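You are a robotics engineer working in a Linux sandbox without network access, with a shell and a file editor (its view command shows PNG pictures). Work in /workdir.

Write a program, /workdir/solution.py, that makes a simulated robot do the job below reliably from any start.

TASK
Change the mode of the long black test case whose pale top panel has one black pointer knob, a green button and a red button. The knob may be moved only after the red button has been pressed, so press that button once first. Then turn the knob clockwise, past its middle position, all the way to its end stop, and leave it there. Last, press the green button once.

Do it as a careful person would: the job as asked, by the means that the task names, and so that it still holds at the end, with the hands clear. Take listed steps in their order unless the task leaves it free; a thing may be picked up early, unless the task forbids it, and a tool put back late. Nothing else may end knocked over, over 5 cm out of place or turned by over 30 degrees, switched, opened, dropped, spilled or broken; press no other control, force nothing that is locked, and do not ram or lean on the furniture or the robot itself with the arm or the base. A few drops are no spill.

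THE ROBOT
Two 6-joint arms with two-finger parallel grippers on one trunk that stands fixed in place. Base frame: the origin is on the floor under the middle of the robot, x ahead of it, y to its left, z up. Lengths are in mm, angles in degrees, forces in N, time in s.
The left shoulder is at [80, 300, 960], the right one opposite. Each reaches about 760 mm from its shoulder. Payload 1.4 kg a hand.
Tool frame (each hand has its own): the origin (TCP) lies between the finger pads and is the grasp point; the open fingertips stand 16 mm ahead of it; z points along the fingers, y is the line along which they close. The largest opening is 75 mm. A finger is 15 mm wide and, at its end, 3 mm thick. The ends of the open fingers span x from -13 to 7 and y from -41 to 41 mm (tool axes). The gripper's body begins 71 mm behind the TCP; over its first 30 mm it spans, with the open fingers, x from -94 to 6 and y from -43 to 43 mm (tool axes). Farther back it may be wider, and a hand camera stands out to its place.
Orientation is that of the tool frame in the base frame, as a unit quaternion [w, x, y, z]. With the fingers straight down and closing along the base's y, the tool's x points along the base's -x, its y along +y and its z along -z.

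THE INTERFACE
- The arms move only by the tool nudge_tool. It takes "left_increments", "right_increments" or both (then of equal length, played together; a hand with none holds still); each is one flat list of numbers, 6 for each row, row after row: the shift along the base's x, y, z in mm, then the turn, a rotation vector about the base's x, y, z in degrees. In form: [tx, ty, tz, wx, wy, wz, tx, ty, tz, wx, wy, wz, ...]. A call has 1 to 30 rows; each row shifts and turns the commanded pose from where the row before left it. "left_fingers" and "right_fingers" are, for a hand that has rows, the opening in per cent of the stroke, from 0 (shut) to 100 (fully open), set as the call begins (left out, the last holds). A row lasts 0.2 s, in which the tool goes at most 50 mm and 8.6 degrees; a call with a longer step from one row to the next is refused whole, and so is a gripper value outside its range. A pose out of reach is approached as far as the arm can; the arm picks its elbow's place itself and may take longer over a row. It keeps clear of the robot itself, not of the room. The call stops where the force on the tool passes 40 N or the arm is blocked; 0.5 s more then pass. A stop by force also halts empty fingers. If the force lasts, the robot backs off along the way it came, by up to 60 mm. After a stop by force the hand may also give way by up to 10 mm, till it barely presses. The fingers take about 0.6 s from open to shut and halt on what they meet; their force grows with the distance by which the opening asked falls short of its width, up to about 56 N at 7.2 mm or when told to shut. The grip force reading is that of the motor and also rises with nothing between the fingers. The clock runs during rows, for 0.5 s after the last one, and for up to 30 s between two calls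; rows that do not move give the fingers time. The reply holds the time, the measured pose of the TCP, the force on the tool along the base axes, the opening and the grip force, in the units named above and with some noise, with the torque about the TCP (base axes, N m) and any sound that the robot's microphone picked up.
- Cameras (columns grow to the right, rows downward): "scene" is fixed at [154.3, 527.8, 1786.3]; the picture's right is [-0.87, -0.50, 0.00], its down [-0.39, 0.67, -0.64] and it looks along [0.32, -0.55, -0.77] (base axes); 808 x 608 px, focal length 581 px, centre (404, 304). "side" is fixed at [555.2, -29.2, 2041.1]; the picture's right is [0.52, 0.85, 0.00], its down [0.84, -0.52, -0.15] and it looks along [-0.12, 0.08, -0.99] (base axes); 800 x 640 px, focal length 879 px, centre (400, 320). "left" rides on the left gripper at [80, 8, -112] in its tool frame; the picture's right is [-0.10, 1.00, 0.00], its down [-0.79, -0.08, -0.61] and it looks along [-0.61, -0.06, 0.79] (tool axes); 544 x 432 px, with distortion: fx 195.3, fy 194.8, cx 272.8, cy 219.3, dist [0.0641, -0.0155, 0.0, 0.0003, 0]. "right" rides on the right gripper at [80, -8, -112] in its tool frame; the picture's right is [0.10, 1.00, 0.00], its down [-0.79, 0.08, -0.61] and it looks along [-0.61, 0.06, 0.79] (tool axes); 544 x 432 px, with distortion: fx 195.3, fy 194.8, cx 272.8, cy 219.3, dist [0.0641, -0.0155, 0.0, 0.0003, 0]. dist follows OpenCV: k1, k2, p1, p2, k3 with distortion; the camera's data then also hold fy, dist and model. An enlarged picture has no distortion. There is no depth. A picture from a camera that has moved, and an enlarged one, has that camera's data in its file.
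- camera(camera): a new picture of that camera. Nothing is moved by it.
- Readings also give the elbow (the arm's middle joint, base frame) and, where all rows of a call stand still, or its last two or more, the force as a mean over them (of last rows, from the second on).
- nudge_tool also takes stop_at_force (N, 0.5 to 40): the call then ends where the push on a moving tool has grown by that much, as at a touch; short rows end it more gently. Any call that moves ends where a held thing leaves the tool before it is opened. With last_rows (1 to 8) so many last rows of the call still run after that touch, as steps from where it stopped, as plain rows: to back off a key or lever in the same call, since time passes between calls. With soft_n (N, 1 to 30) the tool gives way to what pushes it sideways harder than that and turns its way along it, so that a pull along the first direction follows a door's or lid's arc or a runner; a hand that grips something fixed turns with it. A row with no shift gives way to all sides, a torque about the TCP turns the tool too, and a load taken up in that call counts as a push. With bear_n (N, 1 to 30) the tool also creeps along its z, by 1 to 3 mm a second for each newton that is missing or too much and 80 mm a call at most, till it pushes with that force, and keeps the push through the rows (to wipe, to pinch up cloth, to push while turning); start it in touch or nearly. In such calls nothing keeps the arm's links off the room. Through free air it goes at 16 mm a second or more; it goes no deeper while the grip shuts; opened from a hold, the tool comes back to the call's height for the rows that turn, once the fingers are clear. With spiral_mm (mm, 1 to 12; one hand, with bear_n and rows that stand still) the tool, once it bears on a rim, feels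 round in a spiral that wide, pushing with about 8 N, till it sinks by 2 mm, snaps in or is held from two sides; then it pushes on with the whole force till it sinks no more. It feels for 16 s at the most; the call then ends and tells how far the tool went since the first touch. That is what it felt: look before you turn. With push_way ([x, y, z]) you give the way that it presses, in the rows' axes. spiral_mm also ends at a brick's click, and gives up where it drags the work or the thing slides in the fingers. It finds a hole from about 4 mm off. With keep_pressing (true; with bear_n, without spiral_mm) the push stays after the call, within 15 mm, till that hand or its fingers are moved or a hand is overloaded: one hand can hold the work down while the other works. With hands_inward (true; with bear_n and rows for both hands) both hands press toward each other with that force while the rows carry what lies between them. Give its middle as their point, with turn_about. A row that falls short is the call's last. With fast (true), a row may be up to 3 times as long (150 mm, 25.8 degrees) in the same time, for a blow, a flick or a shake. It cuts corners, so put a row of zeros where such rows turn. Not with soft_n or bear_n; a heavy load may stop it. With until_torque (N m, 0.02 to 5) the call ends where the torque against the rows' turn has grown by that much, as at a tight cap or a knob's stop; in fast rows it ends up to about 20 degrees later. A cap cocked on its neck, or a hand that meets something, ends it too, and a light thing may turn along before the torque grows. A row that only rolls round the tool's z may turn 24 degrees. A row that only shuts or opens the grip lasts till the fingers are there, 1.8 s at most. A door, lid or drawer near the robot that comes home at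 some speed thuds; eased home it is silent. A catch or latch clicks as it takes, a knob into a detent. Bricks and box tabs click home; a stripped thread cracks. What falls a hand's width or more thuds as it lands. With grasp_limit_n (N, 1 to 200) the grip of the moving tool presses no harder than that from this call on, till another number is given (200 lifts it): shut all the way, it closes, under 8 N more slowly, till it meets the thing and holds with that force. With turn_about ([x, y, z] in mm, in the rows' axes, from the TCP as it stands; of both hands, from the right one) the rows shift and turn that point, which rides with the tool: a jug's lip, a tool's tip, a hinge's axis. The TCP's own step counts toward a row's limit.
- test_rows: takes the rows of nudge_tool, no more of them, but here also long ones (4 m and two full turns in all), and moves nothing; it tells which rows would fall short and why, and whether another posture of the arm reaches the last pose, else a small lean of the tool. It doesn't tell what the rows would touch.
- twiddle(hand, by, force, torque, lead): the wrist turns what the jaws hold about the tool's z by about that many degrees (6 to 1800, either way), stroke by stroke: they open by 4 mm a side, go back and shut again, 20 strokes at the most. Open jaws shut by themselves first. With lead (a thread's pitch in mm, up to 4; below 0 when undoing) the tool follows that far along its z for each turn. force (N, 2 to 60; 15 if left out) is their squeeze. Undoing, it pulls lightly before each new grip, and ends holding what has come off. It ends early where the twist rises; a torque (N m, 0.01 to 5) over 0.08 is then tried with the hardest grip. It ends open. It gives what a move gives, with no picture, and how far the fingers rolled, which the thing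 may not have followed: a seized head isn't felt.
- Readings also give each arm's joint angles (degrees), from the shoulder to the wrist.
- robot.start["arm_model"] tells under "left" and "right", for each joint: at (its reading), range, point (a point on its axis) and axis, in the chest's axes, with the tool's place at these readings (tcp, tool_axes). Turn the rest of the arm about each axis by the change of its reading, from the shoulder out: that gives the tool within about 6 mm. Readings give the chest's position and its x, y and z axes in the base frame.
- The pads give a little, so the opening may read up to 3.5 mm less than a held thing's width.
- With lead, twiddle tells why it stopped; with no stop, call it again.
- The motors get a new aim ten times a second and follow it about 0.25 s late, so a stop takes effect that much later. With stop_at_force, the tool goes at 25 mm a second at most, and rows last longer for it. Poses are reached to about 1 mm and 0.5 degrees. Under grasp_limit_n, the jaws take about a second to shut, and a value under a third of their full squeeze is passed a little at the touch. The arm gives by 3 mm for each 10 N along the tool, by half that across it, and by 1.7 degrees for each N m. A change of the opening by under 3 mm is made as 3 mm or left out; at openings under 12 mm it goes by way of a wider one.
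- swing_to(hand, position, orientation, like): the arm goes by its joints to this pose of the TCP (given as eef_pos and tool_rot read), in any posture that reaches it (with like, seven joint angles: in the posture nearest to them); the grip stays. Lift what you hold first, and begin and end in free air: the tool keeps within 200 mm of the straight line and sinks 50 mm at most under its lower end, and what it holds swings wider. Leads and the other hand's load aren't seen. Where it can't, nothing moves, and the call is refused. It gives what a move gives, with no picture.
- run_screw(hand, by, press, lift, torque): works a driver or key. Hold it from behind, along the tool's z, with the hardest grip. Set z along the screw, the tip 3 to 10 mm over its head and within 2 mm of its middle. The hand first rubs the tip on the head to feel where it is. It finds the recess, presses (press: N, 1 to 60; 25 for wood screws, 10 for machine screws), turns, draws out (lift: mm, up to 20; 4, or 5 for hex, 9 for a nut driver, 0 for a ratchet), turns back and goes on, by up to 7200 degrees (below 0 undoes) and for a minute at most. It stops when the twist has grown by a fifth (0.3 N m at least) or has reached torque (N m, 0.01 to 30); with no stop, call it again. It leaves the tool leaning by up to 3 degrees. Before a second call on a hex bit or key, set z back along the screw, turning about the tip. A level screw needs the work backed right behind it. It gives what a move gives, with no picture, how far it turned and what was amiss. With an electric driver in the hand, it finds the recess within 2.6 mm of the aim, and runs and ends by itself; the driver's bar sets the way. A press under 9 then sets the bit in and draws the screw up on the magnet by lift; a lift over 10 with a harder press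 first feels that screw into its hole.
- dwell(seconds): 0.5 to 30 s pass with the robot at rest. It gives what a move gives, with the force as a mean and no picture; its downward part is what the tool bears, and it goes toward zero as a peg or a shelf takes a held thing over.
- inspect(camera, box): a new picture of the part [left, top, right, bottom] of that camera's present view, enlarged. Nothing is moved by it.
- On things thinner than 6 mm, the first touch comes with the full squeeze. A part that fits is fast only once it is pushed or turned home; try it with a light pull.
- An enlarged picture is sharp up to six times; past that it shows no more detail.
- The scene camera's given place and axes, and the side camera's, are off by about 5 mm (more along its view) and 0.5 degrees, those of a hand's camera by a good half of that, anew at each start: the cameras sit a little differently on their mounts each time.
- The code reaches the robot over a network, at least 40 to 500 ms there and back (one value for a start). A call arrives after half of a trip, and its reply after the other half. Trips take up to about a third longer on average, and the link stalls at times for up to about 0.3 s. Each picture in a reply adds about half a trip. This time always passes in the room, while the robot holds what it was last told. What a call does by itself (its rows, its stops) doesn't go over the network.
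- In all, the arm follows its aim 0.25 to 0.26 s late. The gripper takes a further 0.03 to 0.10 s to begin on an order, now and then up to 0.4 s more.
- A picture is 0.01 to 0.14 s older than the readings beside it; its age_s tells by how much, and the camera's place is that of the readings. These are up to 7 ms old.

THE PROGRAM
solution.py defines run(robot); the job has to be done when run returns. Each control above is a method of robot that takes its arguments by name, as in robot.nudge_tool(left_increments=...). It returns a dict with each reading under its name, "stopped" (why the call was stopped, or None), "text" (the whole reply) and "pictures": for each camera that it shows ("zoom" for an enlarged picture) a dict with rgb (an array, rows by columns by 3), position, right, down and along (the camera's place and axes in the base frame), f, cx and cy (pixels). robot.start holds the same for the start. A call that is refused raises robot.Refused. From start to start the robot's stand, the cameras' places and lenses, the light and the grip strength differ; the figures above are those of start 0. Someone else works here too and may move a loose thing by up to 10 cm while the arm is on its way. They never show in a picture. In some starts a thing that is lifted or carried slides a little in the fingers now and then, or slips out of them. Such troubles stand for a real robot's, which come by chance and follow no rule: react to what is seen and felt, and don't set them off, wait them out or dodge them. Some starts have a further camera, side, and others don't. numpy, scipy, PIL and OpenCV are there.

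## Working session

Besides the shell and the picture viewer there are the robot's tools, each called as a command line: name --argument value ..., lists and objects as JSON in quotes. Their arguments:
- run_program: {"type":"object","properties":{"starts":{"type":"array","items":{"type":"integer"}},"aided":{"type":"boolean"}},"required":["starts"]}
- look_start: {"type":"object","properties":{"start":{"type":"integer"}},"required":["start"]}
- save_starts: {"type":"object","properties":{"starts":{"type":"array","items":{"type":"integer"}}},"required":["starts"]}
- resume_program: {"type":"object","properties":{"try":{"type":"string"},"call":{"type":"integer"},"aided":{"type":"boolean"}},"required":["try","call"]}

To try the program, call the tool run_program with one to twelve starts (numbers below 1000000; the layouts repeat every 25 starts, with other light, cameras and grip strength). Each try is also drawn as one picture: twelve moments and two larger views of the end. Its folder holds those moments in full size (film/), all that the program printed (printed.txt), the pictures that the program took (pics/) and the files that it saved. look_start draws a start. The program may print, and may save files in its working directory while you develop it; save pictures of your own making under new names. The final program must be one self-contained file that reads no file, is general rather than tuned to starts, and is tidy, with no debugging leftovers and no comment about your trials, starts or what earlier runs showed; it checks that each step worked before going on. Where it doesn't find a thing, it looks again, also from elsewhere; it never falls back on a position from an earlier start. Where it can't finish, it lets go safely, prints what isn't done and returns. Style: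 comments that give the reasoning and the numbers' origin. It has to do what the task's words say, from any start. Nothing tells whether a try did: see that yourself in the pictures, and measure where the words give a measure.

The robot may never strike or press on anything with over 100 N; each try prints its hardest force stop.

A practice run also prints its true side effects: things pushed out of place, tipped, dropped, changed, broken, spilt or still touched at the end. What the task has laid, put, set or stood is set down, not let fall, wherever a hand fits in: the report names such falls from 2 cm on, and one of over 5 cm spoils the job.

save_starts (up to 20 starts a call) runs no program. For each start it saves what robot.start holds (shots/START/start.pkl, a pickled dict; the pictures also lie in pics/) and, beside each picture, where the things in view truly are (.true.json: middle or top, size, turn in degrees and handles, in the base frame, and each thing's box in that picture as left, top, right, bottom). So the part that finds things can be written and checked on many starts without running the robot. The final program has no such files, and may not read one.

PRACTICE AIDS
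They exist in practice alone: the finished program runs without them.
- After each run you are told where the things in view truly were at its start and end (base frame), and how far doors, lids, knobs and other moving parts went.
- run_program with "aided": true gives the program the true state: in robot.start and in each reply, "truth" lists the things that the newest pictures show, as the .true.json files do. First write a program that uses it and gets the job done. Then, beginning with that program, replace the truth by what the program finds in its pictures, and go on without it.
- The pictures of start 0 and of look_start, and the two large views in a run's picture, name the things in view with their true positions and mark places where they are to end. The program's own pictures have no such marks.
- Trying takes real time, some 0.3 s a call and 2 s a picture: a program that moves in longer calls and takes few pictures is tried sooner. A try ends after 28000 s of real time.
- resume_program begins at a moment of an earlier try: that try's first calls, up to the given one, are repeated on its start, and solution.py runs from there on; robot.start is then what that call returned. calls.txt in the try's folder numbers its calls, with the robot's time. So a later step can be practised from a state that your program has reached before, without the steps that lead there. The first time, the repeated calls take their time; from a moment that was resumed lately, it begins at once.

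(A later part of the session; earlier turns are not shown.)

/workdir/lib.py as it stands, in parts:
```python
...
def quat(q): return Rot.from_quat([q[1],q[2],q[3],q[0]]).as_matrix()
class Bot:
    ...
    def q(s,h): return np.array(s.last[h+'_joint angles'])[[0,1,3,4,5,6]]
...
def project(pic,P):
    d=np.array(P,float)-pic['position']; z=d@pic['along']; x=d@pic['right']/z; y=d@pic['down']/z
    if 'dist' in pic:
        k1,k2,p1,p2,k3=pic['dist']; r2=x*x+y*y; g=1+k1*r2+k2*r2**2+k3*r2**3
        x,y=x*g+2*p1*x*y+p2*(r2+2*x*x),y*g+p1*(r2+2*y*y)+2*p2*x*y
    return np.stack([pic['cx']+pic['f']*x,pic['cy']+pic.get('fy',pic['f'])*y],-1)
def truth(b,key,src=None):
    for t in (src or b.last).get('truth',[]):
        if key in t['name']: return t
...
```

run_program --starts '[0,1,2,3,4,5]' --aided true

```text
start 0: the program ran to its end; ended at 44 s after 43 calls; force stops 0; side effects: none; picture: runs/005_start0/film.png
truly, at the start (base frame, mm): loop injection set stop button middle [580.0, -80.0, 1097.0], slid to -0.0 (shut 0.0, open 3.0); loop injection set mode dial middle [590.0, 120.0, 1101.0], turned to 0.0 degrees (shut 0.0, open 100.0); loop injection set start button middle [580.0, -20.0, 1097.0], slid to -0.0 (shut 0.0, open 3.0); data card stand middle [400.0, -350.0, 944.0], turned -90.0 degrees; mica test capacitor middle [430.0, -650.0, 901.0], turned -90.0 degrees; mica test capacitor middle [500.0, -650.0, 901.0], turned -90.0 degrees; far console wide bay left door middle [369.0, 279.0, 470.0], turned to 0.0 degrees (shut 0.0, open 105.0)
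truly, at the end (base frame, mm): loop injection set stop button middle [580.0, -80.0, 1097.0], slid to -0.0 (shut 0.0, open 3.0); loop injection set mode dial middle [590.0, 120.0, 1101.0], turned to 0.0 degrees (shut 0.0, open 100.0); loop injection set start button middle [580.0, -20.0, 1097.0], slid to -0.0 (shut 0.0, open 3.0); data card stand middle [400.0, -350.0, 944.0], turned -90.0 degrees; loop injection set middle [670.0, -80.0, 1007.0], turned -90.0 degrees
truly, parts that move: loop injection set stop button slides from 0 (shut) to 3 (open) mm: -0 at the start, -0 to -0 on the way, -0 at the end; loop injection set mode dial turns from 0 (shut) to 100 (open) degrees: 0 at the start, 0 to 0 on the way, 0 at the end; loop injection set start button slides from 0 (shut) to 3 (open) mm: -0 at the start, -0 to -0 on the way, -0 at the end; far console wide bay left door turns from 0 (shut) to 105 (open) degrees: 0 at the start, 0 to 0 on the way, 0 at the end; loop injection set power switch turns from 0 (shut) to 50 (open) degrees: -0 at the start, -0 to -0 on the way, -0 at the end
ht joints allow a turn about the tool's z of: [100.0, 0.0]"] []
   err [ 0.5  1.2 -2.5] [-0.3  0.4 -0. ]
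27.6 left [356.1, 240.0, 1241.4] F [1.6, 1.0, 3.5] T [0.02, 0.12, -0.06] w 0.0 q [6.6, -9.9, 0.0, 62.5, 73.1, 79.0, -8.1] None ["left joints allow a turn about the tool's z of: [110.0, -130.0]"] []
   err [-3.9  0.   1.4] [ 0.3 -0.  -0.3]
30.6 left [447.5, 178.0, 1212.7] F [-1.8, -0.5, 0.3] T [0.08, 0.02, 0.01] w 0.0 q [5.0, 1.6, 0.0, 67.9, 60.3, 73.2, 71.0] None ["left joints allow a turn about the tool's z of: [200.0, -40.0]"] []
   err [-2.   1.   2.7] [ 0.3 -0.3  0. ]
32.1 left [546.3, 153.3, 1167.1] F [-10.1, 0.3, -7.9] T [-0.02, -0.06, 0.01] w 0.0 q [7.1, 20.3, 0.0, 57.2, 52.1, 74.2, 72.5] None ["left joints allow a turn about the tool's z of: [190.0, -40.0]"] []
   err [-3.2  1.3  2.1] [-0.2 -0.2 -0.4]
32.9 left [561.3, 154.2, 1151.9] F [-7.1, 0.2, -4.5] T [0.01, 0.08, 0.01] w 0.0 q [6.8, 22.7, 0.0, 57.4, 49.8, 74.2, 72.4] None ["left joints allow a turn about the tool's z of: [190.0, -40.0]"] []
   err [-3.2 -0.8  1.9] [-0.1  0.2 -0.2]
34.4 left [454.0, 175.2, 1210.4] F [2.9, -0.3, 2.5] T [-0.03, -0.1, 0.01] w 0.0 q [5.3, 2.5, 0.0, 67.9, 59.2, 73.2, 71.5] None ["left joints allow a turn about the tool's z of: [190.0, -40.0]"] []
   err [ 4.5 -1.8  0.4] [-0.1 -0.3  0.1]
37.4 left [361.5, 240.4, 1240.7] F [2.7, 0.0, 5.0] T [0.0, 0.05, 0.05] w 0.0 q [6.1, -9.3, 0.0, 62.6, 72.3, 78.6, -7.9] None ["left joints allow a turn about the tool's z of: [110.0, -130.0]"] []
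   err [1.5 0.4 0.7] [-0.2 -0.  -0.1]
40.4 left [443.8, 133.3, 1214.1] F [-1.6, 3.0, -1.5] T [-0.03, 0.1, -0.04] w 0.0 q [36.6, 6.2, 0.0, 62.3, 62.3, 110.0, -67.7] None ["left joints allow a turn about the tool's z of: [40.0, -190.0]"] []
   err [-3.6  2.4  4.1] [-0.6  0.   0.3]
41.8 left [544.5, 95.2, 1168.7] F [-8.8, 6.8, -8.8] T [-0.03, -0.07, 0.01] w 0.0 q [32.7, 26.9, 0.0, 47.1, 55.8, 107.3, -70.8] None ["left joints allow a turn about the tool's z of: [40.0, -30.0]"] []
   err [-2.9 -0.7  3.7] [-0.2 -0.3  0.3]
42.7 left [559.1, 93.5, 1153.3] F [-8.7, 4.7, -6.5] T [-0.01, 0.04, 0.06] w 0.0 q [31.8, 29.2, 0.0, 47.1, 53.8, 106.7, -71.3] None ["left joints allow a turn about the tool's z of: [40.0, -40.0]"] []
   err [-3.3  0.6  3.3] [0.  0.1 0.3]
44.2 left [450.1, 128.9, 1211.0] F [3.4, -1.6, 3.5] T [-0.05, -0.03, -0.04] w 0.0 q [36.5, 7.4, 0.0, 61.8, 61.6, 109.8, -68.5] None ["left joints allow a turn about the tool's z of: [40.0, -190.0]"] []
   err [ 2.7 -2.   1. ] [-0.2 -0.  -0.2]

start 1: the program ran to its end; ended at 46 s after 43 calls; force stops 0; side effects: none; picture: runs/005_start1/film.png
truly, at the start (base frame, mm): loop injection set stop button middle [530.0, -30.0, 1097.0], slid to -0.0 (shut 0.0, open 3.0); loop injection set mode dial middle [540.0, 170.0, 1101.0], turned to 0.0 degrees (shut 0.0, open 100.0); loop injection set start button middle [530.0, 30.0, 1097.0], slid to -0.0 (shut 0.0, open 3.0); data card stand middle [350.0, -300.0, 944.0], turned -90.0 degrees; mica test capacitor middle [380.0, -600.0, 901.0], turned -90.0 degrees; mica test capacitor middle [450.0, -600.0, 901.0], turned -90.0 degrees; flight case lid middle [600.0, -550.0, 1110.0], turned -180.0 degrees
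truly, at the end (base frame, mm): loop injection set stop button middle [530.0, -30.0, 1097.0], slid to -0.0 (shut 0.0, open 3.0); loop injection set mode dial middle [540.0, 170.0, 1101.0], turned to 0.0 degrees (shut 0.0, open 100.0); loop injection set start button middle [530.0, 30.0, 1097.0], slid to -0.0 (shut 0.0, open 3.0); data card stand middle [350.0, -300.0, 944.0], turned -90.0 degrees; loop injection set middle [620.0, -30.0, 1007.0], turned -90.0 degrees; loop injection set power switch middle [715.0, -310.0, 1104.0], turned to -0.0 degrees (shut 0.0, open 50.0); flight case lid middle [600.0, -550.0, 1110.0], turned -180.0 degrees
truly, parts that move: loop injection set stop button slides from 0 (shut) to 3 (open) mm: -0 at the start, -0 to -0 on the way, -0 at the end; loop injection set mode dial turns from 0 (shut) to 100 (open) degrees: 0 at the start, 0 to 0 on the way, 0 at the end; loop injection set start button slides from 0 (shut) to 3 (open) mm: -0 at the start, -0 to -0 on the way, -0 at the end; loop injection set power switch turns from 0 (shut) to 50 (open) degrees: -0 at the start, -0 to -0 on the way, -0 at the end
nts allow a turn about the tool's z of: [80.0, 0.0]"] []
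   err [12.8 17.1 -5.8] [ 0.3  0.5 -0.2]
28.3 left [357.9, 241.0, 1240.1] F [-1.3, 2.4, -0.4] T [0.04, 0.08, -0.07] w 0.0 q [6.4, -9.8, 0.0, 63.0, 72.7, 79.1, -7.8] None ["left joints allow a turn about the tool's z of: [110.0, -130.0]"] []
   err [-2.1  1.   0.1] [0.1 0.1 0.2]
31.3 left [400.4, 227.2, 1207.7] F [3.0, -0.2, 3.5] T [0.06, 0.07, 0.08] w 0.0 q [-4.1, -8.9, 0.0, 77.9, 63.1, 69.0, 66.7] None ["left joints allow a turn about the tool's z of: [190.0, -50.0]"] []
   err [ 1.3  0.9 -2.3] [ 0.6  0.4 -0.3]
32.9 left [496.4, 202.9, 1166.4] F [-5.9, 0.3, -5.8] T [0.04, -0.02, -0.03] w 0.0 q [1.0, 5.8, 0.0, 75.3, 49.2, 72.6, 70.5] None ["left joints allow a turn about the tool's z of: [190.0, -40.0]"] []
   err [-2.7  1.6  1.4] [ 0.2 -0.  -0.4]
33.9 left [511.8, 204.9, 1154.6] F [-4.6, -0.9, -2.5] T [0.08, -0.02, 0.04] w 0.0 q [0.7, 8.0, 0.0, 75.8, 46.2, 72.5, 70.5] None ["left joints allow a turn about the tool's z of: [190.0, -40.0]"] []
   err [-2.3  0.6  4.6] [ 0.1 -0.3 -0.2]
35.4 left [402.2, 226.3, 1208.5] F [-0.3, -0.1, -3.2] T [0.06, -0.07, 0.07] w 0.0 q [-4.0, -8.9, 0.0, 78.2, 62.4, 69.0, 67.4] None ["left joints allow a turn about the tool's z of: [190.0, -50.0]"] []
   err [ 3.1  0.  -1.5] [ 0.1  0.3 -0.1]
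38.4 left [362.2, 240.1, 1239.8] F [0.6, 0.5, 1.5] T [-0.07, 0.0, 0.02] w 0.0 q [6.3, -8.9, 0.0, 62.3, 72.6, 78.8, -7.7] None ["left joints allow a turn about the tool's z of: [110.0, -130.0]"] []
   err [ 2.2  0.1 -0.2] [-0.1  0.3  0.2]
41.4 left [396.2, 180.5, 1209.0] F [-0.5, 1.0, -3.2] T [-0.06, -0.01, 0.03] w 0.0 q [35.7, -6.7, 0.0, 75.9, 63.0, 112.0, -65.9] None ["left joints allow a turn about the tool's z of: [50.0, -190.0]"] []
   err [-1.2  0.4 -1. ] [-0.3  0.5  0.3]
43.0 left [492.8, 146.2, 1166.8] F [-5.8, 3.9, -5.3] T [0.04, 0.07, 0.04] w 0.0 q [31.3, 9.7, 0.0, 70.5, 50.8, 109.1, -69.2] None ["left joints allow a turn about the tool's z of: [40.0, -190.0]"] []
   err [-4.6  1.1  1.8] [0.1 0.2 0.4]
44.0 left [509.2, 142.8, 1157.0] F [-0.5, -1.2, 1.6] T [0.05, 0.1, 0.03] w 0.0 q [30.4, 11.7, 0.0, 71.0, 47.2, 108.4, -69.8] None ["left joints allow a turn about the tool's z of: [40.0, -190.0]"] []
   err [-3.2  0.7  7. ] [-0.3 -0.4  0.4]
45.6 left [398.8, 178.5, 1210.3] F [4.6, -1.9, 5.3] T [0.01, -0.01, -0.1] w 0.0 q [35.8, -6.4, 0.0, 75.6, 62.5, 112.1, -66.3] None ["left joints allow a turn about the tool's z of: [50.0, -190.0]"] []
   err [ 1.4 -1.6  0.3] [-0.   0.1 -0. ]

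start 2: the program ran to its end; ended at 64 s after 43 calls; force stops 0; side effects: none; picture: runs/005_start2/film.png
truly, at the start (base frame, mm): loop injection set stop button middle [530.0, -80.0, 1097.0], slid to -0.0 (shut 0.0, open 3.0); loop injection set mode dial middle [540.0, 120.0, 1101.0], turned to 0.0 degrees (shut 0.0, open 100.0); loop injection set start button middle [530.0, -20.0, 1097.0], slid to -0.0 (shut 0.0, open 3.0); data card stand middle [350.0, -350.0, 944.0], turned -90.0 degrees; mica test capacitor middle [380.0, -650.0, 901.0], turned -90.0 degrees; flight case lid middle [600.0, -600.0, 1110.0], turned -180.0 degrees
truly, at the end (base frame, mm): loop injection set stop button middle [530.0, -80.0, 1097.0], slid to -0.0 (shut 0.0, open 3.0); loop injection set mode dial middle [540.0, 120.0, 1101.0], turned to 0.0 degrees (shut 0.0, open 100.0); loop injection set start button middle [530.0, -20.0, 1097.0], slid to -0.0 (shut 0.0, open 3.0); data card stand middle [350.0, -350.0, 944.0], turned -90.0 degrees; loop injection set middle [620.0, -80.0, 1007.0], turned -90.0 degrees; flight case lid middle [600.0, -600.0, 1110.0], turned -180.0 degrees
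truly, parts that move: loop injection set stop button slides from 0 (shut) to 3 (open) mm: -0 at the start, -0 to -0 on the way, -0 at the end; loop injection set mode dial turns from 0 (shut) to 100 (open) degrees: 0 at the start, 0 to 0 on the way, 0 at the end; loop injection set start button slides from 0 (shut) to 3 (open) mm: -0 at the start, -0 to -0 on the way, -0 at the end; loop injection set power switch turns from 0 (shut) to 50 (open) degrees: -0 at the start, -0 to -0 on the way, -0 at the end
one ["right joints allow a turn about the tool's z of: [60.0, 0.0]"] []
   err [ 3.1 -1.5 -1.7] [ 0.1  0.6 -0.2]
40.2 left [357.9, 239.5, 1243.5] F [0.6, 1.1, 2.4] T [0.0, 0.08, -0.08] w 0.0 q [6.6, -9.3, 0.0, 61.7, 73.2, 78.9, -8.0] None ["left joints allow a turn about the tool's z of: [110.0, -130.0]"] []
   err [-2.1 -0.5  3.5] [ 0.1 -0.2 -0.2]
43.6 left [400.8, 179.3, 1208.2] F [2.9, -0.4, 4.2] T [0.12, 0.08, 0.04] w 0.0 q [4.9, -7.5, 0.0, 77.1, 61.4, 71.9, 69.7] None ["left joints allow a turn about the tool's z of: [200.0, -40.0]"] []
   err [ 1.1  2.  -1.8] [0.3 0.4 0. ]
46.0 left [495.4, 156.0, 1162.9] F [-4.2, 0.9, -4.6] T [0.05, 0.09, -0.04] w 0.0 q [7.2, 8.2, 0.0, 73.2, 49.1, 73.2, 71.3] None ["left joints allow a turn about the tool's z of: [190.0, -40.0]"] []
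   err [-4.3  3.7 -2.1] [ 0.1  0.4 -0.2]
47.8 left [512.0, 156.4, 1152.4] F [0.2, -1.2, 2.0] T [0.02, 0.1, 0.01] w 0.0 q [6.9, 10.6, 0.0, 73.3, 46.2, 73.1, 71.3] None ["left joints allow a turn about the tool's z of: [190.0, -40.0]"] []
   err [-2.7  1.1  2.4] [ 0.1 -0.   0. ]
50.3 left [403.6, 178.1, 1208.2] F [1.1, -1.4, 0.0] T [-0.02, -0.09, 0.06] w 0.0 q [5.1, -7.4, 0.0, 77.5, 60.4, 72.0, 70.2] None ["left joints allow a turn about the tool's z of: [200.0, -40.0]"] []
   err [ 3.9  0.8 -1.8] [-0.   0.1  0.4]
53.6 left [360.2, 240.5, 1240.5] F [2.4, -0.4, 6.8] T [-0.05, 0.1, 0.05] w 0.0 q [6.0, -9.2, 0.0, 62.4, 72.8, 78.3, -7.7] None ["left joints allow a turn about the tool's z of: [110.0, -130.0]"] []
   err [0.2 0.5 0.5] [-0.5  0.3 -0. ]
57.0 left [394.1, 133.1, 1212.6] F [1.1, -1.4, 3.1] T [-0.03, 0.12, 0.02] w 0.0 q [42.2, -2.9, 0.0, 71.9, 62.8, 112.6, -65.3] None ["left joints allow a turn about the tool's z of: [50.0, -190.0]"] []
   err [-3.3  1.8  2.6] [-0.7  0.1  0. ]
59.4 left [491.6, 97.0, 1166.1] F [-5.0, 4.4, -5.9] T [0.01, 0.04, 0.06] w 0.0 q [36.3, 13.8, 0.0, 65.5, 51.6, 108.6, -69.6] None ["left joints allow a turn about the tool's z of: [40.0, -190.0]"] []
   err [-5.8  0.7  1.1] [0.1 0.3 0.2]
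61.2 left [507.8, 94.7, 1157.9] F [-2.5, 1.1, 0.1] T [0.02, 0.05, 0.07] w 0.0 q [35.2, 15.7, 0.0, 65.7, 48.3, 107.8, -70.4] None ["left joints allow a turn about the tool's z of: [40.0, -190.0]"] []
   err [-4.6  1.4  7.9] [-0.4 -0.4  0.2]
63.7 left [399.1, 129.0, 1210.8] F [2.0, -0.3, 2.0] T [-0.1, -0.06, -0.1] w 0.0 q [42.1, -2.1, 0.0, 71.8, 61.9, 112.5, -66.0] None ["left joints allow a turn about the tool's z of: [50.0, -190.0]"] []
   err [ 1.7 -2.3  0.8] [-0.3 -0.1 -0.4]

start 3: the program ran to its end; ended at 48 s after 43 calls; force stops 0; side effects: none; picture: runs/005_start3/film.png
truly, at the start (base frame, mm): loop injection set stop button middle [580.0, -80.0, 1097.0], slid to -0.0 (shut 0.0, open 3.0); loop injection set mode dial middle [590.0, 120.0, 1101.0], turned to 0.0 degrees (shut 0.0, open 100.0); loop injection set start button middle [580.0, -20.0, 1097.0], slid to -0.0 (shut 0.0, open 3.0); data card stand middle [400.0, -350.0, 944.0], turned -90.0 degrees; mica test capacitor middle [430.0, -650.0, 901.0], turned -90.0 degrees; mica test capacitor middle [500.0, -650.0, 901.0], turned -90.0 degrees; far console wide bay left door middle [369.0, 279.0, 470.0], turned to 0.0 degrees (shut 0.0, open 105.0)
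truly, at the end (base frame, mm): loop injection set stop button middle [580.0, -80.0, 1097.0], slid to -0.0 (shut 0.0, open 3.0); loop injection set mode dial middle [590.0, 120.0, 1101.0], turned to 0.0 degrees (shut 0.0, open 100.0); loop injection set start button middle [580.0, -20.0, 1097.0], slid to -0.0 (shut 0.0, open 3.0); data card stand middle [400.0, -350.0, 944.0], turned -90.0 degrees; loop injection set middle [670.0, -80.0, 1007.0], turned -90.0 degrees
truly, parts that move: loop injection set stop button slides from 0 (shut) to 3 (open) mm: -0 at the start, -0 to -0 on the way, -0 at the end; loop injection set mode dial turns from 0 (shut) to 100 (open) degrees: 0 at the start, 0 to 0 on the way, 0 at the end; loop injection set start button slides from 0 (shut) to 3 (open) mm: -0 at the start, -0 to -0 on the way, -0 at the end; far console wide bay left door turns from 0 (shut) to 105 (open) degrees: 0 at the start, 0 to 0 on the way, 0 at the end; loop injection set power switch turns from 0 (shut) to 50 (open) degrees: -0 at the start, -0 to -0 on the way, -0 at the end
ight joints allow a turn about the tool's z of: [90.0, 0.0]"] []
   err [ 3.   0.2 -0.3] [-0.3  0.2 -0.4]
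29.4 left [358.3, 238.3, 1241.6] F [2.3, 1.2, 4.5] T [0.02, 0.09, -0.02] w 0.0 q [7.0, -10.2, 0.0, 63.4, 72.0, 79.4, -7.6] None ["left joints allow a turn about the tool's z of: [110.0, -130.0]"] []
   err [-1.7 -1.7  1.6] [-0.1 -0.6  0. ]
32.4 left [449.5, 178.1, 1210.7] F [-1.3, 0.8, -0.8] T [0.03, -0.04, 0.0] w 0.0 q [5.2, 1.8, 0.0, 68.1, 60.1, 73.9, 71.0] None ["left joints allow a turn about the tool's z of: [190.0, -40.0]"] []
   err [0.  1.1 0.7] [ 0.7 -0.2  0.4]
34.1 left [546.1, 152.4, 1165.7] F [-7.3, 0.8, -6.3] T [0.0, 0.03, -0.04] w 0.0 q [7.4, 20.0, 0.0, 57.7, 51.9, 75.0, 72.5] None ["left joints allow a turn about the tool's z of: [190.0, -40.0]"] []
   err [-3.4  0.4  0.7] [ 0.4 -0.1 -0. ]
35.2 left [561.0, 153.0, 1152.1] F [-4.2, -0.6, -1.7] T [0.02, 0.09, 0.05] w 0.0 q [7.1, 22.4, 0.0, 57.7, 49.6, 75.0, 72.4] None ["left joints allow a turn about the tool's z of: [190.0, -40.0]"] []
   err [-3.5 -2.   2.1] [ 0.4 -0.2  0.1]
36.9 left [451.3, 174.8, 1209.4] F [4.6, 0.2, 3.8] T [0.01, -0.11, 0.03] w 0.0 q [5.6, 1.8, 0.0, 68.8, 59.1, 73.9, 71.6] None ["left joints allow a turn about the tool's z of: [200.0, -40.0]"] []
   err [ 1.8 -2.2 -0.6] [ 0.2 -0.3  0.3]
39.9 left [362.4, 238.9, 1241.3] F [1.6, 1.2, 3.3] T [-0.09, 0.01, 0.04] w 0.0 q [6.5, -9.0, 0.0, 62.3, 72.3, 78.8, -7.5] None ["left joints allow a turn about the tool's z of: [110.0, -130.0]"] []
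   err [ 2.4 -1.1  1.3] [-0.5 -0.1  0.2]
43.0 left [445.5, 133.4, 1213.5] F [0.5, -0.5, 2.2] T [-0.03, 0.09, -0.01] w 0.0 q [36.5, 6.4, 0.0, 62.3, 62.0, 109.8, -68.1] None ["left joints allow a turn about the tool's z of: [40.0, -190.0]"] []
   err [-1.9  2.5  3.5] [-0.5 -0.   0.2]
44.6 left [544.8, 96.0, 1170.2] F [-8.7, 4.8, -7.4] T [0.0, 0.01, 0.02] w 0.0 q [32.5, 26.8, 0.0, 47.0, 55.8, 107.1, -71.0] None ["left joints allow a turn about the tool's z of: [40.0, -30.0]"] []
   err [-2.6  0.1  5.2] [-0.3 -0.5  0.2]
45.8 left [559.0, 94.0, 1155.4] F [-2.2, -0.4, -0.5] T [0.02, 0.02, 0.06] w 0.0 q [31.8, 28.9, 0.0, 47.3, 53.5, 106.6, -71.5] None ["left joints allow a turn about the tool's z of: [40.0, -40.0]"] []
   err [-3.4  1.1  5.4] [-0.2 -0.2  0.3]
47.5 left [448.3, 130.6, 1206.6] F [3.0, -0.9, 2.0] T [-0.01, 0.02, -0.16] w 0.0 q [36.5, 6.3, 0.0, 64.1, 60.6, 109.7, -68.6] None ["left joints allow a turn about the tool's z of: [40.0, -190.0]"] []
   err [ 0.9 -0.3 -3.4] [ 0.1  0.2 -0.3]

start 4: the program ran to its end; ended at 49 s after 43 calls; force stops 0; side effects: none; picture: runs/005_start4/film.png
truly, at the start (base frame, mm): loop injection set stop button middle [530.0, -30.0, 1097.0], slid to -0.0 (shut 0.0, open 3.0); loop injection set mode dial middle [540.0, 170.0, 1101.0], turned to 0.0 degrees (shut 0.0, open 100.0); loop injection set start button middle [530.0, 30.0, 1097.0], slid to -0.0 (shut 0.0, open 3.0); data card stand middle [350.0, -300.0, 944.0], turned -90.0 degrees; mica test capacitor middle [380.0, -600.0, 901.0], turned -90.0 degrees; mica test capacitor middle [450.0, -600.0, 901.0], turned -90.0 degrees; flight case lid middle [600.0, -550.0, 1110.0], turned -180.0 degrees
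truly, at the end (base frame, mm): loop injection set stop button middle [530.0, -30.0, 1097.0], slid to -0.0 (shut 0.0, open 3.0); loop injection set mode dial middle [540.0, 170.0, 1101.0], turned to 0.0 degrees (shut 0.0, open 100.0); loop injection set start button middle [530.0, 30.0, 1097.0], slid to -0.0 (shut 0.0, open 3.0); data card stand middle [350.0, -300.0, 944.0], turned -90.0 degrees; loop injection set middle [620.0, -30.0, 1007.0], turned -90.0 degrees; loop injection set power switch middle [715.0, -310.0, 1104.0], turned to -0.0 degrees (shut 0.0, open 50.0); flight case lid middle [600.0, -550.0, 1110.0], turned -180.0 degrees
truly, parts that move: loop injection set stop button slides from 0 (shut) to 3 (open) mm: -0 at the start, -0 to -0 on the way, -0 at the end; loop injection set mode dial turns from 0 (shut) to 100 (open) degrees: 0 at the start, 0 to 0 on the way, 0 at the end; loop injection set start button slides from 0 (shut) to 3 (open) mm: -0 at the start, -0 to -0 on the way, -0 at the end; loop injection set power switch turns from 0 (shut) to 50 (open) degrees: -0 at the start, -0 to -0 on the way, -0 at the end
allow a turn about the tool's z of: [80.0, 0.0]"] []
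   err [10.7 16.4 -6.7] [-0.   0.4 -0.5]
29.9 left [359.0, 240.3, 1241.7] F [1.7, 0.9, 4.8] T [0.01, 0.11, -0.12] w 0.0 q [6.3, -9.1, 0.0, 61.8, 73.3, 78.7, -8.2] None ["left joints allow a turn about the tool's z of: [110.0, -130.0]"] []
   err [-1.   0.3  1.7] [ 0.2  0.2 -0.2]
33.0 left [400.1, 226.9, 1209.2] F [4.3, 0.7, 6.0] T [0.06, 0.06, -0.05] w 0.0 q [-4.1, -9.2, 0.0, 78.2, 62.7, 69.0, 67.0] None ["left joints allow a turn about the tool's z of: [190.0, -50.0]"] []
   err [ 1.   0.6 -0.8] [ 0.4  0.2 -0.1]
34.8 left [494.7, 203.8, 1165.8] F [-5.6, 1.1, -5.0] T [0.01, 0.08, -0.09] w 0.0 q [0.8, 5.5, 0.0, 75.7, 49.3, 72.3, 70.7] None ["left joints allow a turn about the tool's z of: [190.0, -40.0]"] []
   err [-4.4  2.5  0.8] [-0.1  0.3 -0.2]
36.0 left [511.9, 205.7, 1156.1] F [-1.3, -0.8, 2.6] T [0.01, 0.1, 0.04] w 0.0 q [0.5, 7.9, 0.0, 75.8, 46.1, 72.3, 70.7] None ["left joints allow a turn about the tool's z of: [190.0, -40.0]"] []
   err [-2.2  1.4  6.1] [-0.2 -0.4 -0. ]
37.7 left [403.2, 229.6, 1206.4] F [2.0, -1.7, -0.7] T [0.02, -0.06, 0.09] w 0.0 q [-4.8, -9.0, 0.0, 78.8, 61.9, 68.4, 67.0] None ["left joints allow a turn about the tool's z of: [190.0, -50.0]"] []
   err [ 4.1  3.3 -3.6] [-0.1  0.3  0.1]
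40.8 left [362.4, 239.0, 1238.4] F [0.4, 1.8, -1.8] T [-0.04, -0.05, -0.01] w 0.0 q [6.3, -9.0, 0.0, 62.7, 72.5, 78.6, -7.5] None ["left joints allow a turn about the tool's z of: [110.0, -130.0]"] []
   err [ 2.4 -1.  -1.6] [-0.5  0.6  0.1]
43.9 left [396.7, 180.7, 1211.5] F [1.5, -0.1, 3.9] T [-0.02, 0.07, -0.02] w 0.0 q [35.7, -6.5, 0.0, 75.2, 63.3, 112.0, -65.9] None ["left joints allow a turn about the tool's z of: [50.0, -190.0]"] []
   err [-0.7  0.6  1.5] [-0.3  0.3  0.4]
45.6 left [493.0, 146.2, 1165.4] F [-1.8, 2.0, -2.5] T [0.05, 0.08, 0.05] w 0.0 q [31.2, 9.7, 0.0, 70.8, 50.6, 108.9, -69.3] None ["left joints allow a turn about the tool's z of: [40.0, -190.0]"] []
   err [-4.4  1.1  0.4] [-0.   0.4  0.3]
46.8 left [509.3, 142.9, 1157.0] F [1.0, -1.0, 2.8] T [0.02, 0.07, 0.05] w 0.0 q [30.4, 11.7, 0.0, 71.0, 47.3, 108.4, -69.8] None ["left joints allow a turn about the tool's z of: [40.0, -190.0]"] []
   err [-3.1  0.8  7. ] [-0.4 -0.4  0.5]
48.6 left [400.0, 177.1, 1208.6] F [3.0, -0.2, 1.3] T [-0.03, -0.04, -0.06] w 0.0 q [35.9, -6.2, 0.0, 75.9, 62.1, 112.2, -66.1] None ["left joints allow a turn about the tool's z of: [50.0, -190.0]"] []
   err [ 2.6 -3.  -1.4] [-0.2  0.2  0.1]

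start 5: the program ran to its end; ended at 48 s after 43 calls; force stops 0; side effects: none; picture: runs/005_start5/film.png
truly, at the start (base frame, mm): loop injection set stop button middle [530.0, -80.0, 1097.0], slid to -0.0 (shut 0.0, open 3.0); loop injection set mode dial middle [540.0, 120.0, 1101.0], turned to 0.0 degrees (shut 0.0, open 100.0); loop injection set start button middle [530.0, -20.0, 1097.0], slid to -0.0 (shut 0.0, open 3.0); data card stand middle [350.0, -350.0, 944.0], turned -90.0 degrees; mica test capacitor middle [380.0, -650.0, 901.0], turned -90.0 degrees; mica test capacitor middle [450.0, -650.0, 901.0], turned -90.0 degrees; flight case lid middle [600.0, -600.0, 1110.0], turned -180.0 degrees
truly, at the end (base frame, mm): loop injection set stop button middle [530.0, -80.0, 1097.0], slid to -0.0 (shut 0.0, open 3.0); loop injection set mode dial middle [540.0, 120.0, 1101.0], turned to 0.0 degrees (shut 0.0, open 100.0); loop injection set start button middle [530.0, -20.0, 1097.0], slid to -0.0 (shut 0.0, open 3.0); data card stand middle [350.0, -350.0, 944.0], turned -90.0 degrees; loop injection set middle [620.0, -80.0, 1007.0], turned -90.0 degrees; loop injection set power switch middle [715.0, -360.0, 1104.0], turned to -0.0 degrees (shut 0.0, open 50.0); flight case lid middle [600.0, -600.0, 1110.0], turned -180.0 degrees
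truly, parts that move: loop injection set stop button slides from 0 (shut) to 3 (open) mm: -0 at the start, -0 to -0 on the way, -0 at the end; loop injection set mode dial turns from 0 (shut) to 100 (open) degrees: 0 at the start, 0 to 0 on the way, 0 at the end; loop injection set start button slides from 0 (shut) to 3 (open) mm: -0 at the start, -0 to -0 on the way, -0 at the end; loop injection set power switch turns from 0 (shut) to 50 (open) degrees: -0 at the start, -0 to -0 on the way, -0 at the end
nts allow a turn about the tool's z of: [70.0, 0.0]"] []
   err [ 0.7  1.6 -3.1] [-0.1  0.5 -0.4]
29.5 left [359.0, 239.9, 1241.2] F [-2.4, 2.0, -7.1] T [-0.03, -0.05, -0.06] w 0.0 q [6.2, -9.6, 0.0, 62.7, 72.7, 78.4, -8.1] None ["left joints allow a turn about the tool's z of: [110.0, -130.0]"] []
   err [-1.  -0.1  1.2] [-0.  -0.  -0.4]
32.6 left [400.0, 180.4, 1207.6] F [3.9, -0.4, 6.0] T [0.12, 0.06, 0.04] w 0.0 q [4.8, -7.9, 0.0, 77.7, 61.0, 71.9, 69.8] None ["left joints allow a turn about the tool's z of: [200.0, -40.0]"] []
   err [ 0.3  3.1 -2.4] [0.4 0.2 0.3]
34.3 left [494.0, 154.0, 1164.9] F [-7.2, 0.6, -5.1] T [0.01, 0.01, 0.0] w 0.0 q [7.6, 7.9, 0.0, 73.3, 49.0, 73.5, 71.7] None ["left joints allow a turn about the tool's z of: [190.0, -40.0]"] []
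   err [-5.7  1.7 -0.1] [-0.1  0.3 -0.2]
35.4 left [511.5, 154.5, 1152.0] F [-5.4, -0.3, -4.4] T [0.01, 0.03, 0.07] w 0.0 q [7.2, 10.6, 0.0, 73.3, 46.2, 73.4, 71.6] None ["left joints allow a turn about the tool's z of: [190.0, -40.0]"] []
   err [-3.2 -0.8  2. ] [-0.   0.2  0.1]
37.2 left [404.8, 176.4, 1211.6] F [0.9, -1.0, 1.9] T [-0.01, -0.04, 0.06] w 0.0 q [5.5, -6.9, 0.0, 76.4, 60.7, 72.3, 70.6] None ["left joints allow a turn about the tool's z of: [200.0, -40.0]"] []
   err [ 5.1 -0.9  1.6] [-0.1 -0.1  0.4]
40.4 left [362.5, 239.6, 1238.9] F [-1.6, -0.3, -4.3] T [-0.05, -0.05, 0.06] w 0.0 q [6.4, -9.1, 0.0, 62.8, 72.3, 78.9, -7.5] None ["left joints allow a turn about the tool's z of: [110.0, -130.0]"] []
   err [ 2.5 -0.4 -1.1] [-0.3  0.3  0.2]
43.5 left [396.4, 132.0, 1211.6] F [0.6, 0.1, 2.1] T [-0.06, 0.11, -0.05] w 0.0 q [42.0, -2.3, 0.0, 71.3, 62.9, 112.3, -65.1] None ["left joints allow a turn about the tool's z of: [50.0, -190.0]"] []
   err [-1.   0.7  1.6] [-0.7  0.3  0.1]
45.2 left [494.1, 98.0, 1164.5] F [-5.8, 3.0, -4.6] T [0.02, 0.04, 0.08] w 0.0 q [35.9, 14.2, 0.0, 65.3, 51.5, 108.3, -69.6] None ["left joints allow a turn about the tool's z of: [40.0, -190.0]"] []
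   err [-3.3  1.7 -0.5] [0.  0.6 0.3]
46.2 left [507.6, 94.5, 1156.1] F [-0.2, -0.9, 3.3] T [0.04, 0.12, 0.1] w 0.0 q [35.2, 15.5, 0.0, 66.4, 47.9, 107.7, -70.2] None ["left joints allow a turn about the tool's z of: [40.0, -190.0]"] []
   err [-4.8  1.2  6.1] [-0.6 -0.3  0.3]
48.0 left [399.2, 128.6, 1209.5] F [2.4, -1.1, 2.4] T [-0.05, -0.07, -0.09] w 0.0 q [42.1, -2.0, 0.0, 71.9, 61.8, 112.4, -65.5] None ["left joints allow a turn about the tool's z of: [50.0, -190.0]"] []
   err [ 1.8 -2.7 -0.5] [-0.5  0.1 -0.3]
```

```bash
cd /workdir; python3 -c "
import cv2,numpy as np
f=lambda s,n:cv2.resize(cv2.imread(f'runs/005_start{s}/{n}.png'),(400,318))
cv2.imwrite('m1.png',np.vstack([np.hstack([f(1,n) for n in r]) for r in [['right_look','left_look','right_open','left_open'],['red0','red1','red2','green2'],['ka0','ka2','kb0','kb2']]]))
print(cv2.imread('runs/005_start1/left_open.png').shape,cv2.imread('runs/005_start1/ka2.png').shape)
"
```

```text
(435, 544, 3) (435, 544, 3)
```

View /workdir/m1.png

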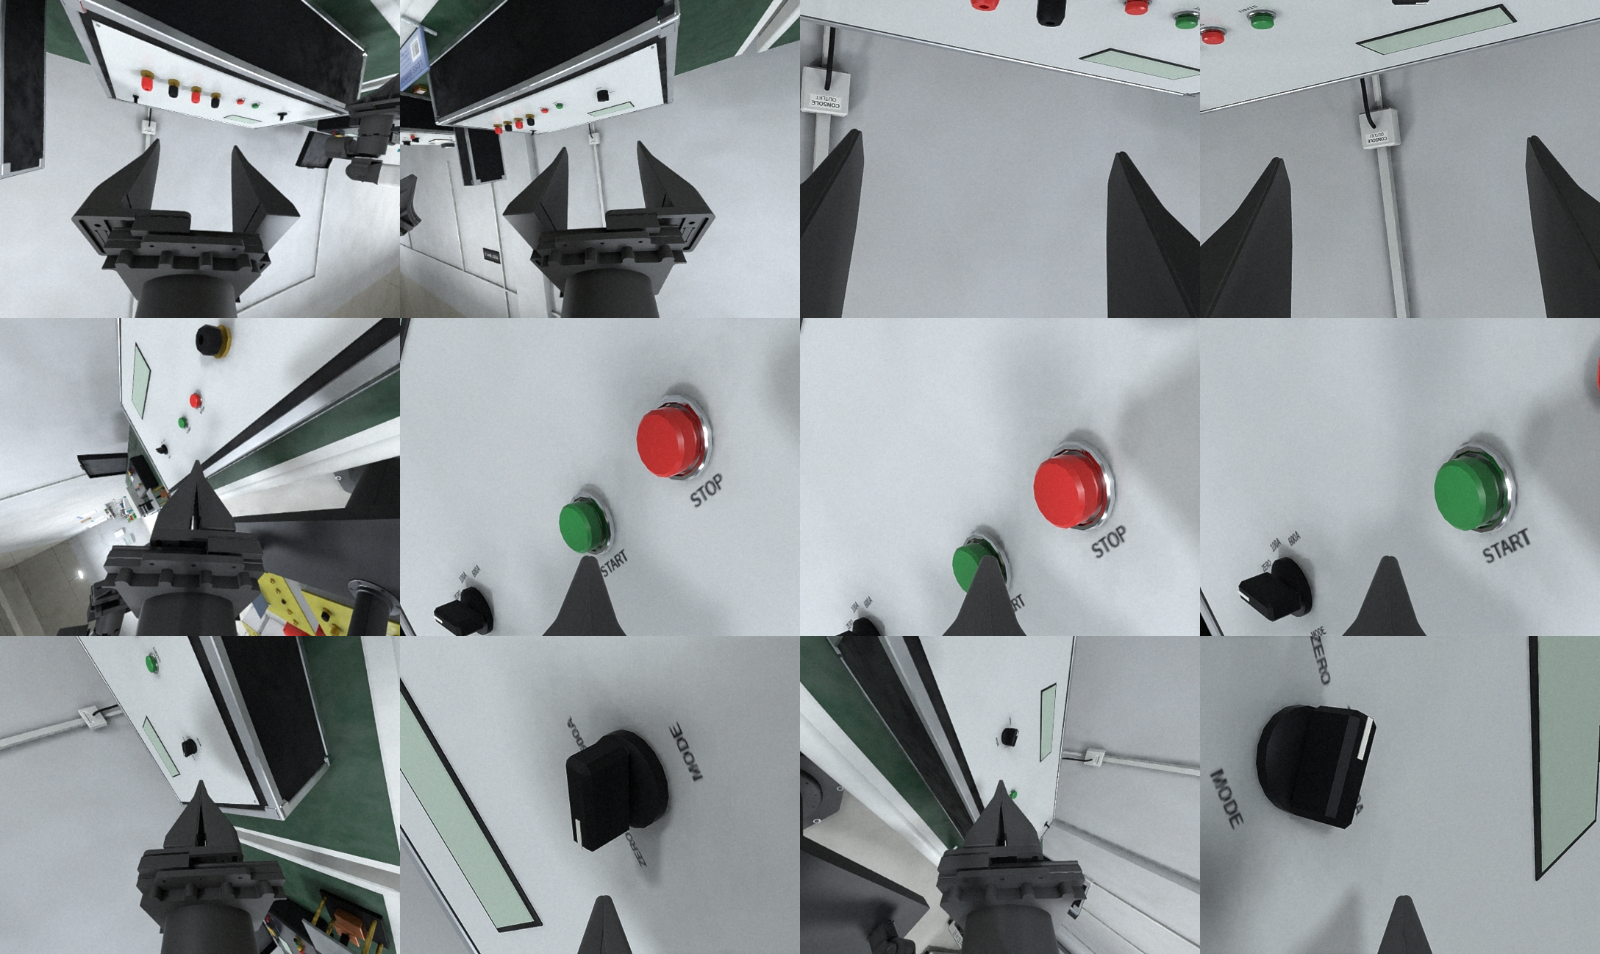

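```bash
cd /workdir; cat > fit2.py <<'EOF'
from lib import *
from scipy.optimize import least_squares
from scipy import ndimage as ndi
from scipy.spatial import ConvexHull
def ray(pic,uv):
    r=pic['along']+pic['right']*(uv[0]-pic['cx'])/pic['f']+pic['down']*(uv[1]-pic['cy'])/pic['f']; return r/np.linalg.norm(r)
def sdist(pic,parts,pts):
    d=[]
    for p in parts:
        e=ConvexHull(project(pic,p)).equations; d.append((pts@e[:,:2].T+e[:,2]).max(1))
    return np.min(d,0)
def ring(r,z,n=40): a=np.linspace(0,2*np.pi,n,endpoint=False); return np.c_[r*np.cos(a),r*np.sin(a),np.full(n,z)]
def knob(x,dims=(15,4.5,15,5.25,22.5,2)):
    rd,hd,L,W,H,c=dims
    bar=np.array([(sx*l,sy*w,z) for sx in(-1,1) for sy in(-1,1) for l,w,z in[(L-c,W-c,hd),(L,W-c,hd+c),(L-c,W,hd+c),(L,W-c,H-c),(L-c,W,H-c),(L-c,W-c,H)]])
    return [np.r_[ring(rd,0),ring(rd,hd)]+x[:3],bar@Rot.from_euler('z',x[3],degrees=True).as_matrix().T+x[:3]]
def button(x,r=10.,c=1.): return [np.r_[ring(r-c,0),ring(r,-c),ring(r,-10)]+x[:3]]
def outline(m): return max(cv2.findContours(m.astype(np.uint8),cv2.RETR_EXTERNAL,cv2.CHAIN_APPROX_NONE)[0],key=len)[:,0]+.5
def dark(pic):
    g=cv2.GaussianBlur(pic['rgb'].astype(np.float32).mean(2),(0,0),.8)
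    pale=cv2.morphologyEx(g,cv2.MORPH_DILATE,np.ones((9,9))); low=cv2.erode(g,np.ones((9,9)))
    top=np.percentile(g,70)
    core=ndi.binary_opening(g<.42*top,iterations=3)
    return core|(ndi.binary_dilation(core,iterations=2)&(g<(pale+low)/2)) if 0 else ndi.binary_opening(g<.5*top,iterations=2)
def load(s,n,run='005'):
    d=pickle.load(open(f'runs/{run}_start{s}/{n}.pkl','rb')); h='left' if n[0] in'kl' else 'right'
    return d['pic'],np.array(d['last'][h+'_eef_pos']),quat(d['last'][h+'_tool_rot']),d['last'][h+'_grip_width']
def apex(pic,m,P,R,y):
    c=project(pic,P+R@[7,y,16]); mm=pic['f']/147
    lab,n=ndi.label(m); q=project(pic,P+R@[7,y*1.05,0]); ys,xs=np.nonzero(m)
    k=np.argmin(np.hypot(xs-q[0],ys-q[1])); ys,xs=np.nonzero(lab==lab[ys[k],xs[k]])
    keep=np.abs(xs-c[0])<15*mm; ys,xs=ys[keep],xs[keep]
    t=ys<ys.min()+1.2*mm
    return np.array([xs[t].mean()+.5,ys.min()])
def tipcal(s,h):
    pic,P,R,w=load(s,h+'_open'); m=dark(pic)
    a,b=[R.T@ray(pic,apex(pic,m,P,R,y)) for y in(-w/2-1,w/2+1)]; o=R.T@(pic['position']-P)
    # both tips lie at the same distance from the tool's y axis
    a/=np.hypot(a[0],a[2]); b/=np.hypot(b[0],b[2]); t=(w+2)/np.linalg.norm(a-b); mid=o+t*(a+b)/2
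    pic,P,R,w0=load(s,h+'_shut'); r=R.T@ray(pic,apex(pic,dark(pic),P,R,0)); o=R.T@(pic['position']-P)
    return mid,o+r*((mid-o)@r),w
def colour(pic,c):
    f=cv2.GaussianBlur(pic['rgb'].astype(np.float32),(0,0),.8)
    return (f[...,0]-f[...,1:].max(2) if c=='red' else f[...,1]-f[...,::2].max(2))
if __name__=='__main__':
  for s in range(6):
    T=pickle.load(open(f'runs/005_start{s}/truth.pk','rb')); off={}
    for h in('left','right'):
        mid,sh,w=tipcal(s,h); off[h]=np.array([7,0,16])-sh; print(s,h,mid.round(1),sh.round(1),w)
    for n in('ka1','ka2','kb1','kb2'):
        pic,P,R,w=load(s,n); m=dark(pic); lab,k=ndi.label(m); c=project(pic,T['K']+[0,0,25])
        i=min([i for i in range(1,k+1) if (lab==i).sum()>5000],key=lambda i:np.linalg.norm(np.array(ndi.center_of_mass(lab==i))[::-1]-c))
        pts=outline(lab==i)
        f=least_squares(lambda x:sdist(pic,knob(x),pts)+.5,[*T['K']+[0,0,12],50],loss='soft_l1')
        g=least_squares(lambda x:sdist(pic,knob(x[:4],(15,*x[4:])),pts)+.5,[*f.x,4.5,15,5.25,22.5,2],loss='soft_l1')
        print('   ',n,(f.x[:3]+R@off['left']-T['K']).round(1),f.x[3].round(1),f.fun.std().round(2),g.x[3:].round(1),g.fun.std().round(2))
    for n,c in(('red1','red'),('red1','green'),('red2','red'),('green1','green'),('green2','green')):
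        pic,P,R,w=load(s,n); v=colour(pic,c); lab,k=ndi.label(v>.45*np.percentile(v,99.7)); u=project(pic,T[c]+[0,0,15])
        ok=[i for i in range(1,k+1) if (lab==i).sum()>1000]
        i=min(ok,key=lambda i:np.linalg.norm(np.array(ndi.center_of_mass(lab==i))[::-1]-u))
        pts=outline(lab==i); x=T[c]+[0,0,15.]; ce=pts.mean(0); r=ray(pic,ce); x=pic['position']+r*np.linalg.norm(x-pic['position'])
        for it in range(3):
            a,b=project(pic,[x-[0,0,3],x]); up=(b-a)/np.linalg.norm(b-a); p=pts[(pts-a)@up>0]
            f=least_squares(lambda x:sdist(pic,button(x),p)+.5,x,loss='soft_l1'); x=f.x
        print('   ',n,c,(x+R@off['right']-T[c]).round(1),f.fun.std().round(2))
EOF
python3 fit2.py
```

```text
0 left [ 7.9 -4.9 11.2] [ 7.9 -4.9 11.2] 75.0
0 right [ 8.9 -0.4 12.2] [ 9.  -0.6 12.3] 75.0
    ka1 [-3.  -5.1 13.1] 46.8 2.57 [58.1  5.4 15.6  3.4 24.6  3.3] 1.94
    ka2 [-3.4 -2.3 11.8] 46.5 2.66 [48.7  6.  15.7  5.2 24.2  2.9] 2.54
    kb1 [ 4.9 -6.9 10.1] 52.3 2.99 [52.9  5.  15.2  5.3 23.5  2.8] 2.94
    kb2 [ 4.2 -6.2  9.3] 52.0 3.27 [52.5  5.  15.2  5.2 23.4  2.7] 3.23
    red1 red [ 1.4 12.7 15.9] 0.54
    red1 green [ 5.3 23.5 12.8] 0.69
    red2 red [ 1.1 11.6 14.9] 0.66
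    green1 green [ 1.1 11.3 17.1] 0.64
    green2 green [ 0.5 11.5 16.7] 0.67
1 left [ 4.3 -1.2 16.2] [ 4.6 -1.  16.3] 75.0
1 right [ 8.3 -3.5 11.8] [ 8.4 -3.6 11.9] 75.0
    ka1 [ 2.3 -0.1 17.1] 52.1 2.58 [65.8  3.6 14.9  3.3 24.2  3.3] 1.72
    ka2 [ 2.7  1.9 16.3] 52.5 2.72 [59.9  3.6 14.9  4.4 23.8  3. ] 2.21
    kb1 [-0.7 -2.2  7.4] 60.6 3.26 [61.5  3.6 15.7  4.1 25.2  3.2] 3.18
    kb2 [-1.2 -2.6  6.6] 60.5 3.66 [61.3  0.5 15.8  3.3 25.9  3.3] 3.55
    red1 red [3.1 6.5 8.3] 0.42
    red1 green [ 7.  11.   9.5] 0.42
    red2 red [2.1 6.8 8. ] 0.46
    green1 green [2.7 7.8 9. ] 0.44
    green2 green [1.9 8.2 8.7] 0.49
2 left [10.5  0.7 13.4] [10.7  0.3 13.4] 75.0
2 right [ 9.3 -1.4 11.5] [ 9.3 -1.4 11.5] 75.0
    ka1 [ 2.2 -0.9  3.7] 54.3 3.34 [64.   2.3 14.7  3.4 23.3  3.4] 2.42
    ka2 [3.2 1.  4.4] 53.0 3.57 [63.9  2.2 14.8  3.6 23.5  3.6] 2.59
    kb1 [ 2.   2.  -0.7] 59.2 3.18 [60.1  4.1 15.4  4.7 24.5  3. ] 3.13
    kb2 [ 1.8  1.3 -1.1] 58.9 3.58 [59.8  1.8 15.6  3.3 25.7  3.3] 3.51
    red1 red [4.6 8.5 1.7] 0.42
    red1 green [  94.2  246.6 -153.4] 2.15
    red2 red [5.  6.4 1.5] 0.39
    green1 green [5.2 7.1 1.6] 0.39
    green2 green [4.5 6.6 2.1] 0.47
3 left [ 4.3 -1.6 18.1] [ 4.5 -1.7 18.2] 75.0
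3 right [ 3.6  0.  14.8] [ 3.7  1.  14.8] 75.0
    ka1 [-1.8 -4.2 16.1] 49.9 2.55 [63.6  4.2 15.1  3.  24.6  3. ] 1.65
    ka2 [-1.8 -0.5 15.7] 50.3 2.76 [57.7  4.5 15.5  4.3 24.6  3.3] 2.31
    kb1 [ 2.6 -4.6  6. ] 57.1 3.13 [57.6  3.3 15.5  4.7 24.5  3. ] 3.07
    kb2 [ 2.1 -3.8  5.9] 56.9 3.45 [57.8  0.9 15.7  3.3 25.7  3.3] 3.35
    red1 red [  3.8   0.3 -24.4] 0.64
    red1 green [  6.5   4.2 -24. ] 0.5
    red2 red [  4.6  -1.6 -22.5] 0.59
    green1 green [  4.9  -2.8 -25.2] 0.56
    green2 green [  5.2  -3.3 -23.1] 0.64
4 left [ 5.8  0.1 10.5] [ 6.  -0.  10.6] 74.9
4 right [ 5.1  0.2 18.2] [ 5.1  0.1 18.2] 74.9
    ka1 [-2.1 -2.3 10.5] 49.9 3.43 [63.8  3.7 14.7  3.8 23.6  3.8] 2.8
    ka2 [-0.8 -1.1  9. ] 49.9 3.19 [52.   4.  15.4  5.6 23.4  3.8] 3.03
    kb1 [ 3.8 -3.3  5.4] 53.2 2.85 [54.1  4.5 15.2  5.4 23.5  3. ] 2.78
    kb2 [ 3.4 -3.   4.8] 53.3 3.15 [53.8  4.9 15.2  5.3 23.5  2.7] 3.11
    red1 red [12.5  1.6 -7.2] 0.44
    red1 green [ 12.7   5.7 -12.7] 0.37
    red2 red [11.8  2.2 -6.8] 0.43
    green1 green [12.6  2.4 -6.6] 0.45
    green2 green [11.9  3.3 -5.9] 0.45
5 left [ 4.9 -5.4 11.1] [ 4.9 -5.4 11.1] 75.0
5 right [ 6.6 -0.7  6.9] [ 6.5 -0.2  6.8] 75.0
    ka1 [-2.6 -4.4  8.5] 46.1 2.69 [54.6  6.1 15.9  4.2 24.3  3.8] 2.32
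    ka2 [-3.5 -1.7  7.7] 45.4 3.14 [45.9  6.  16.   6.3 23.9  4. ] 3.12
    kb1 [ 4.3 -6.3 13.3] 48.3 2.93 [48.8  4.7 15.   6.1 22.7  3.1] 2.9
    kb2 [ 3.8 -5.8 13. ] 48.2 3.18 [48.7  3.7 15.   5.9 22.7  2.8] 3.16
    red1 red [ 4.  15.6 18.4] 0.83
    red1 green [ 6.1 24.1 15.7] 0.7
    red2 red [ 3.1 14.8 17.3] 0.92
    green1 green [ 4.1 16.9 18.1] 0.79
    green2 green [ 2.5 18.  17.2] 0.91
```

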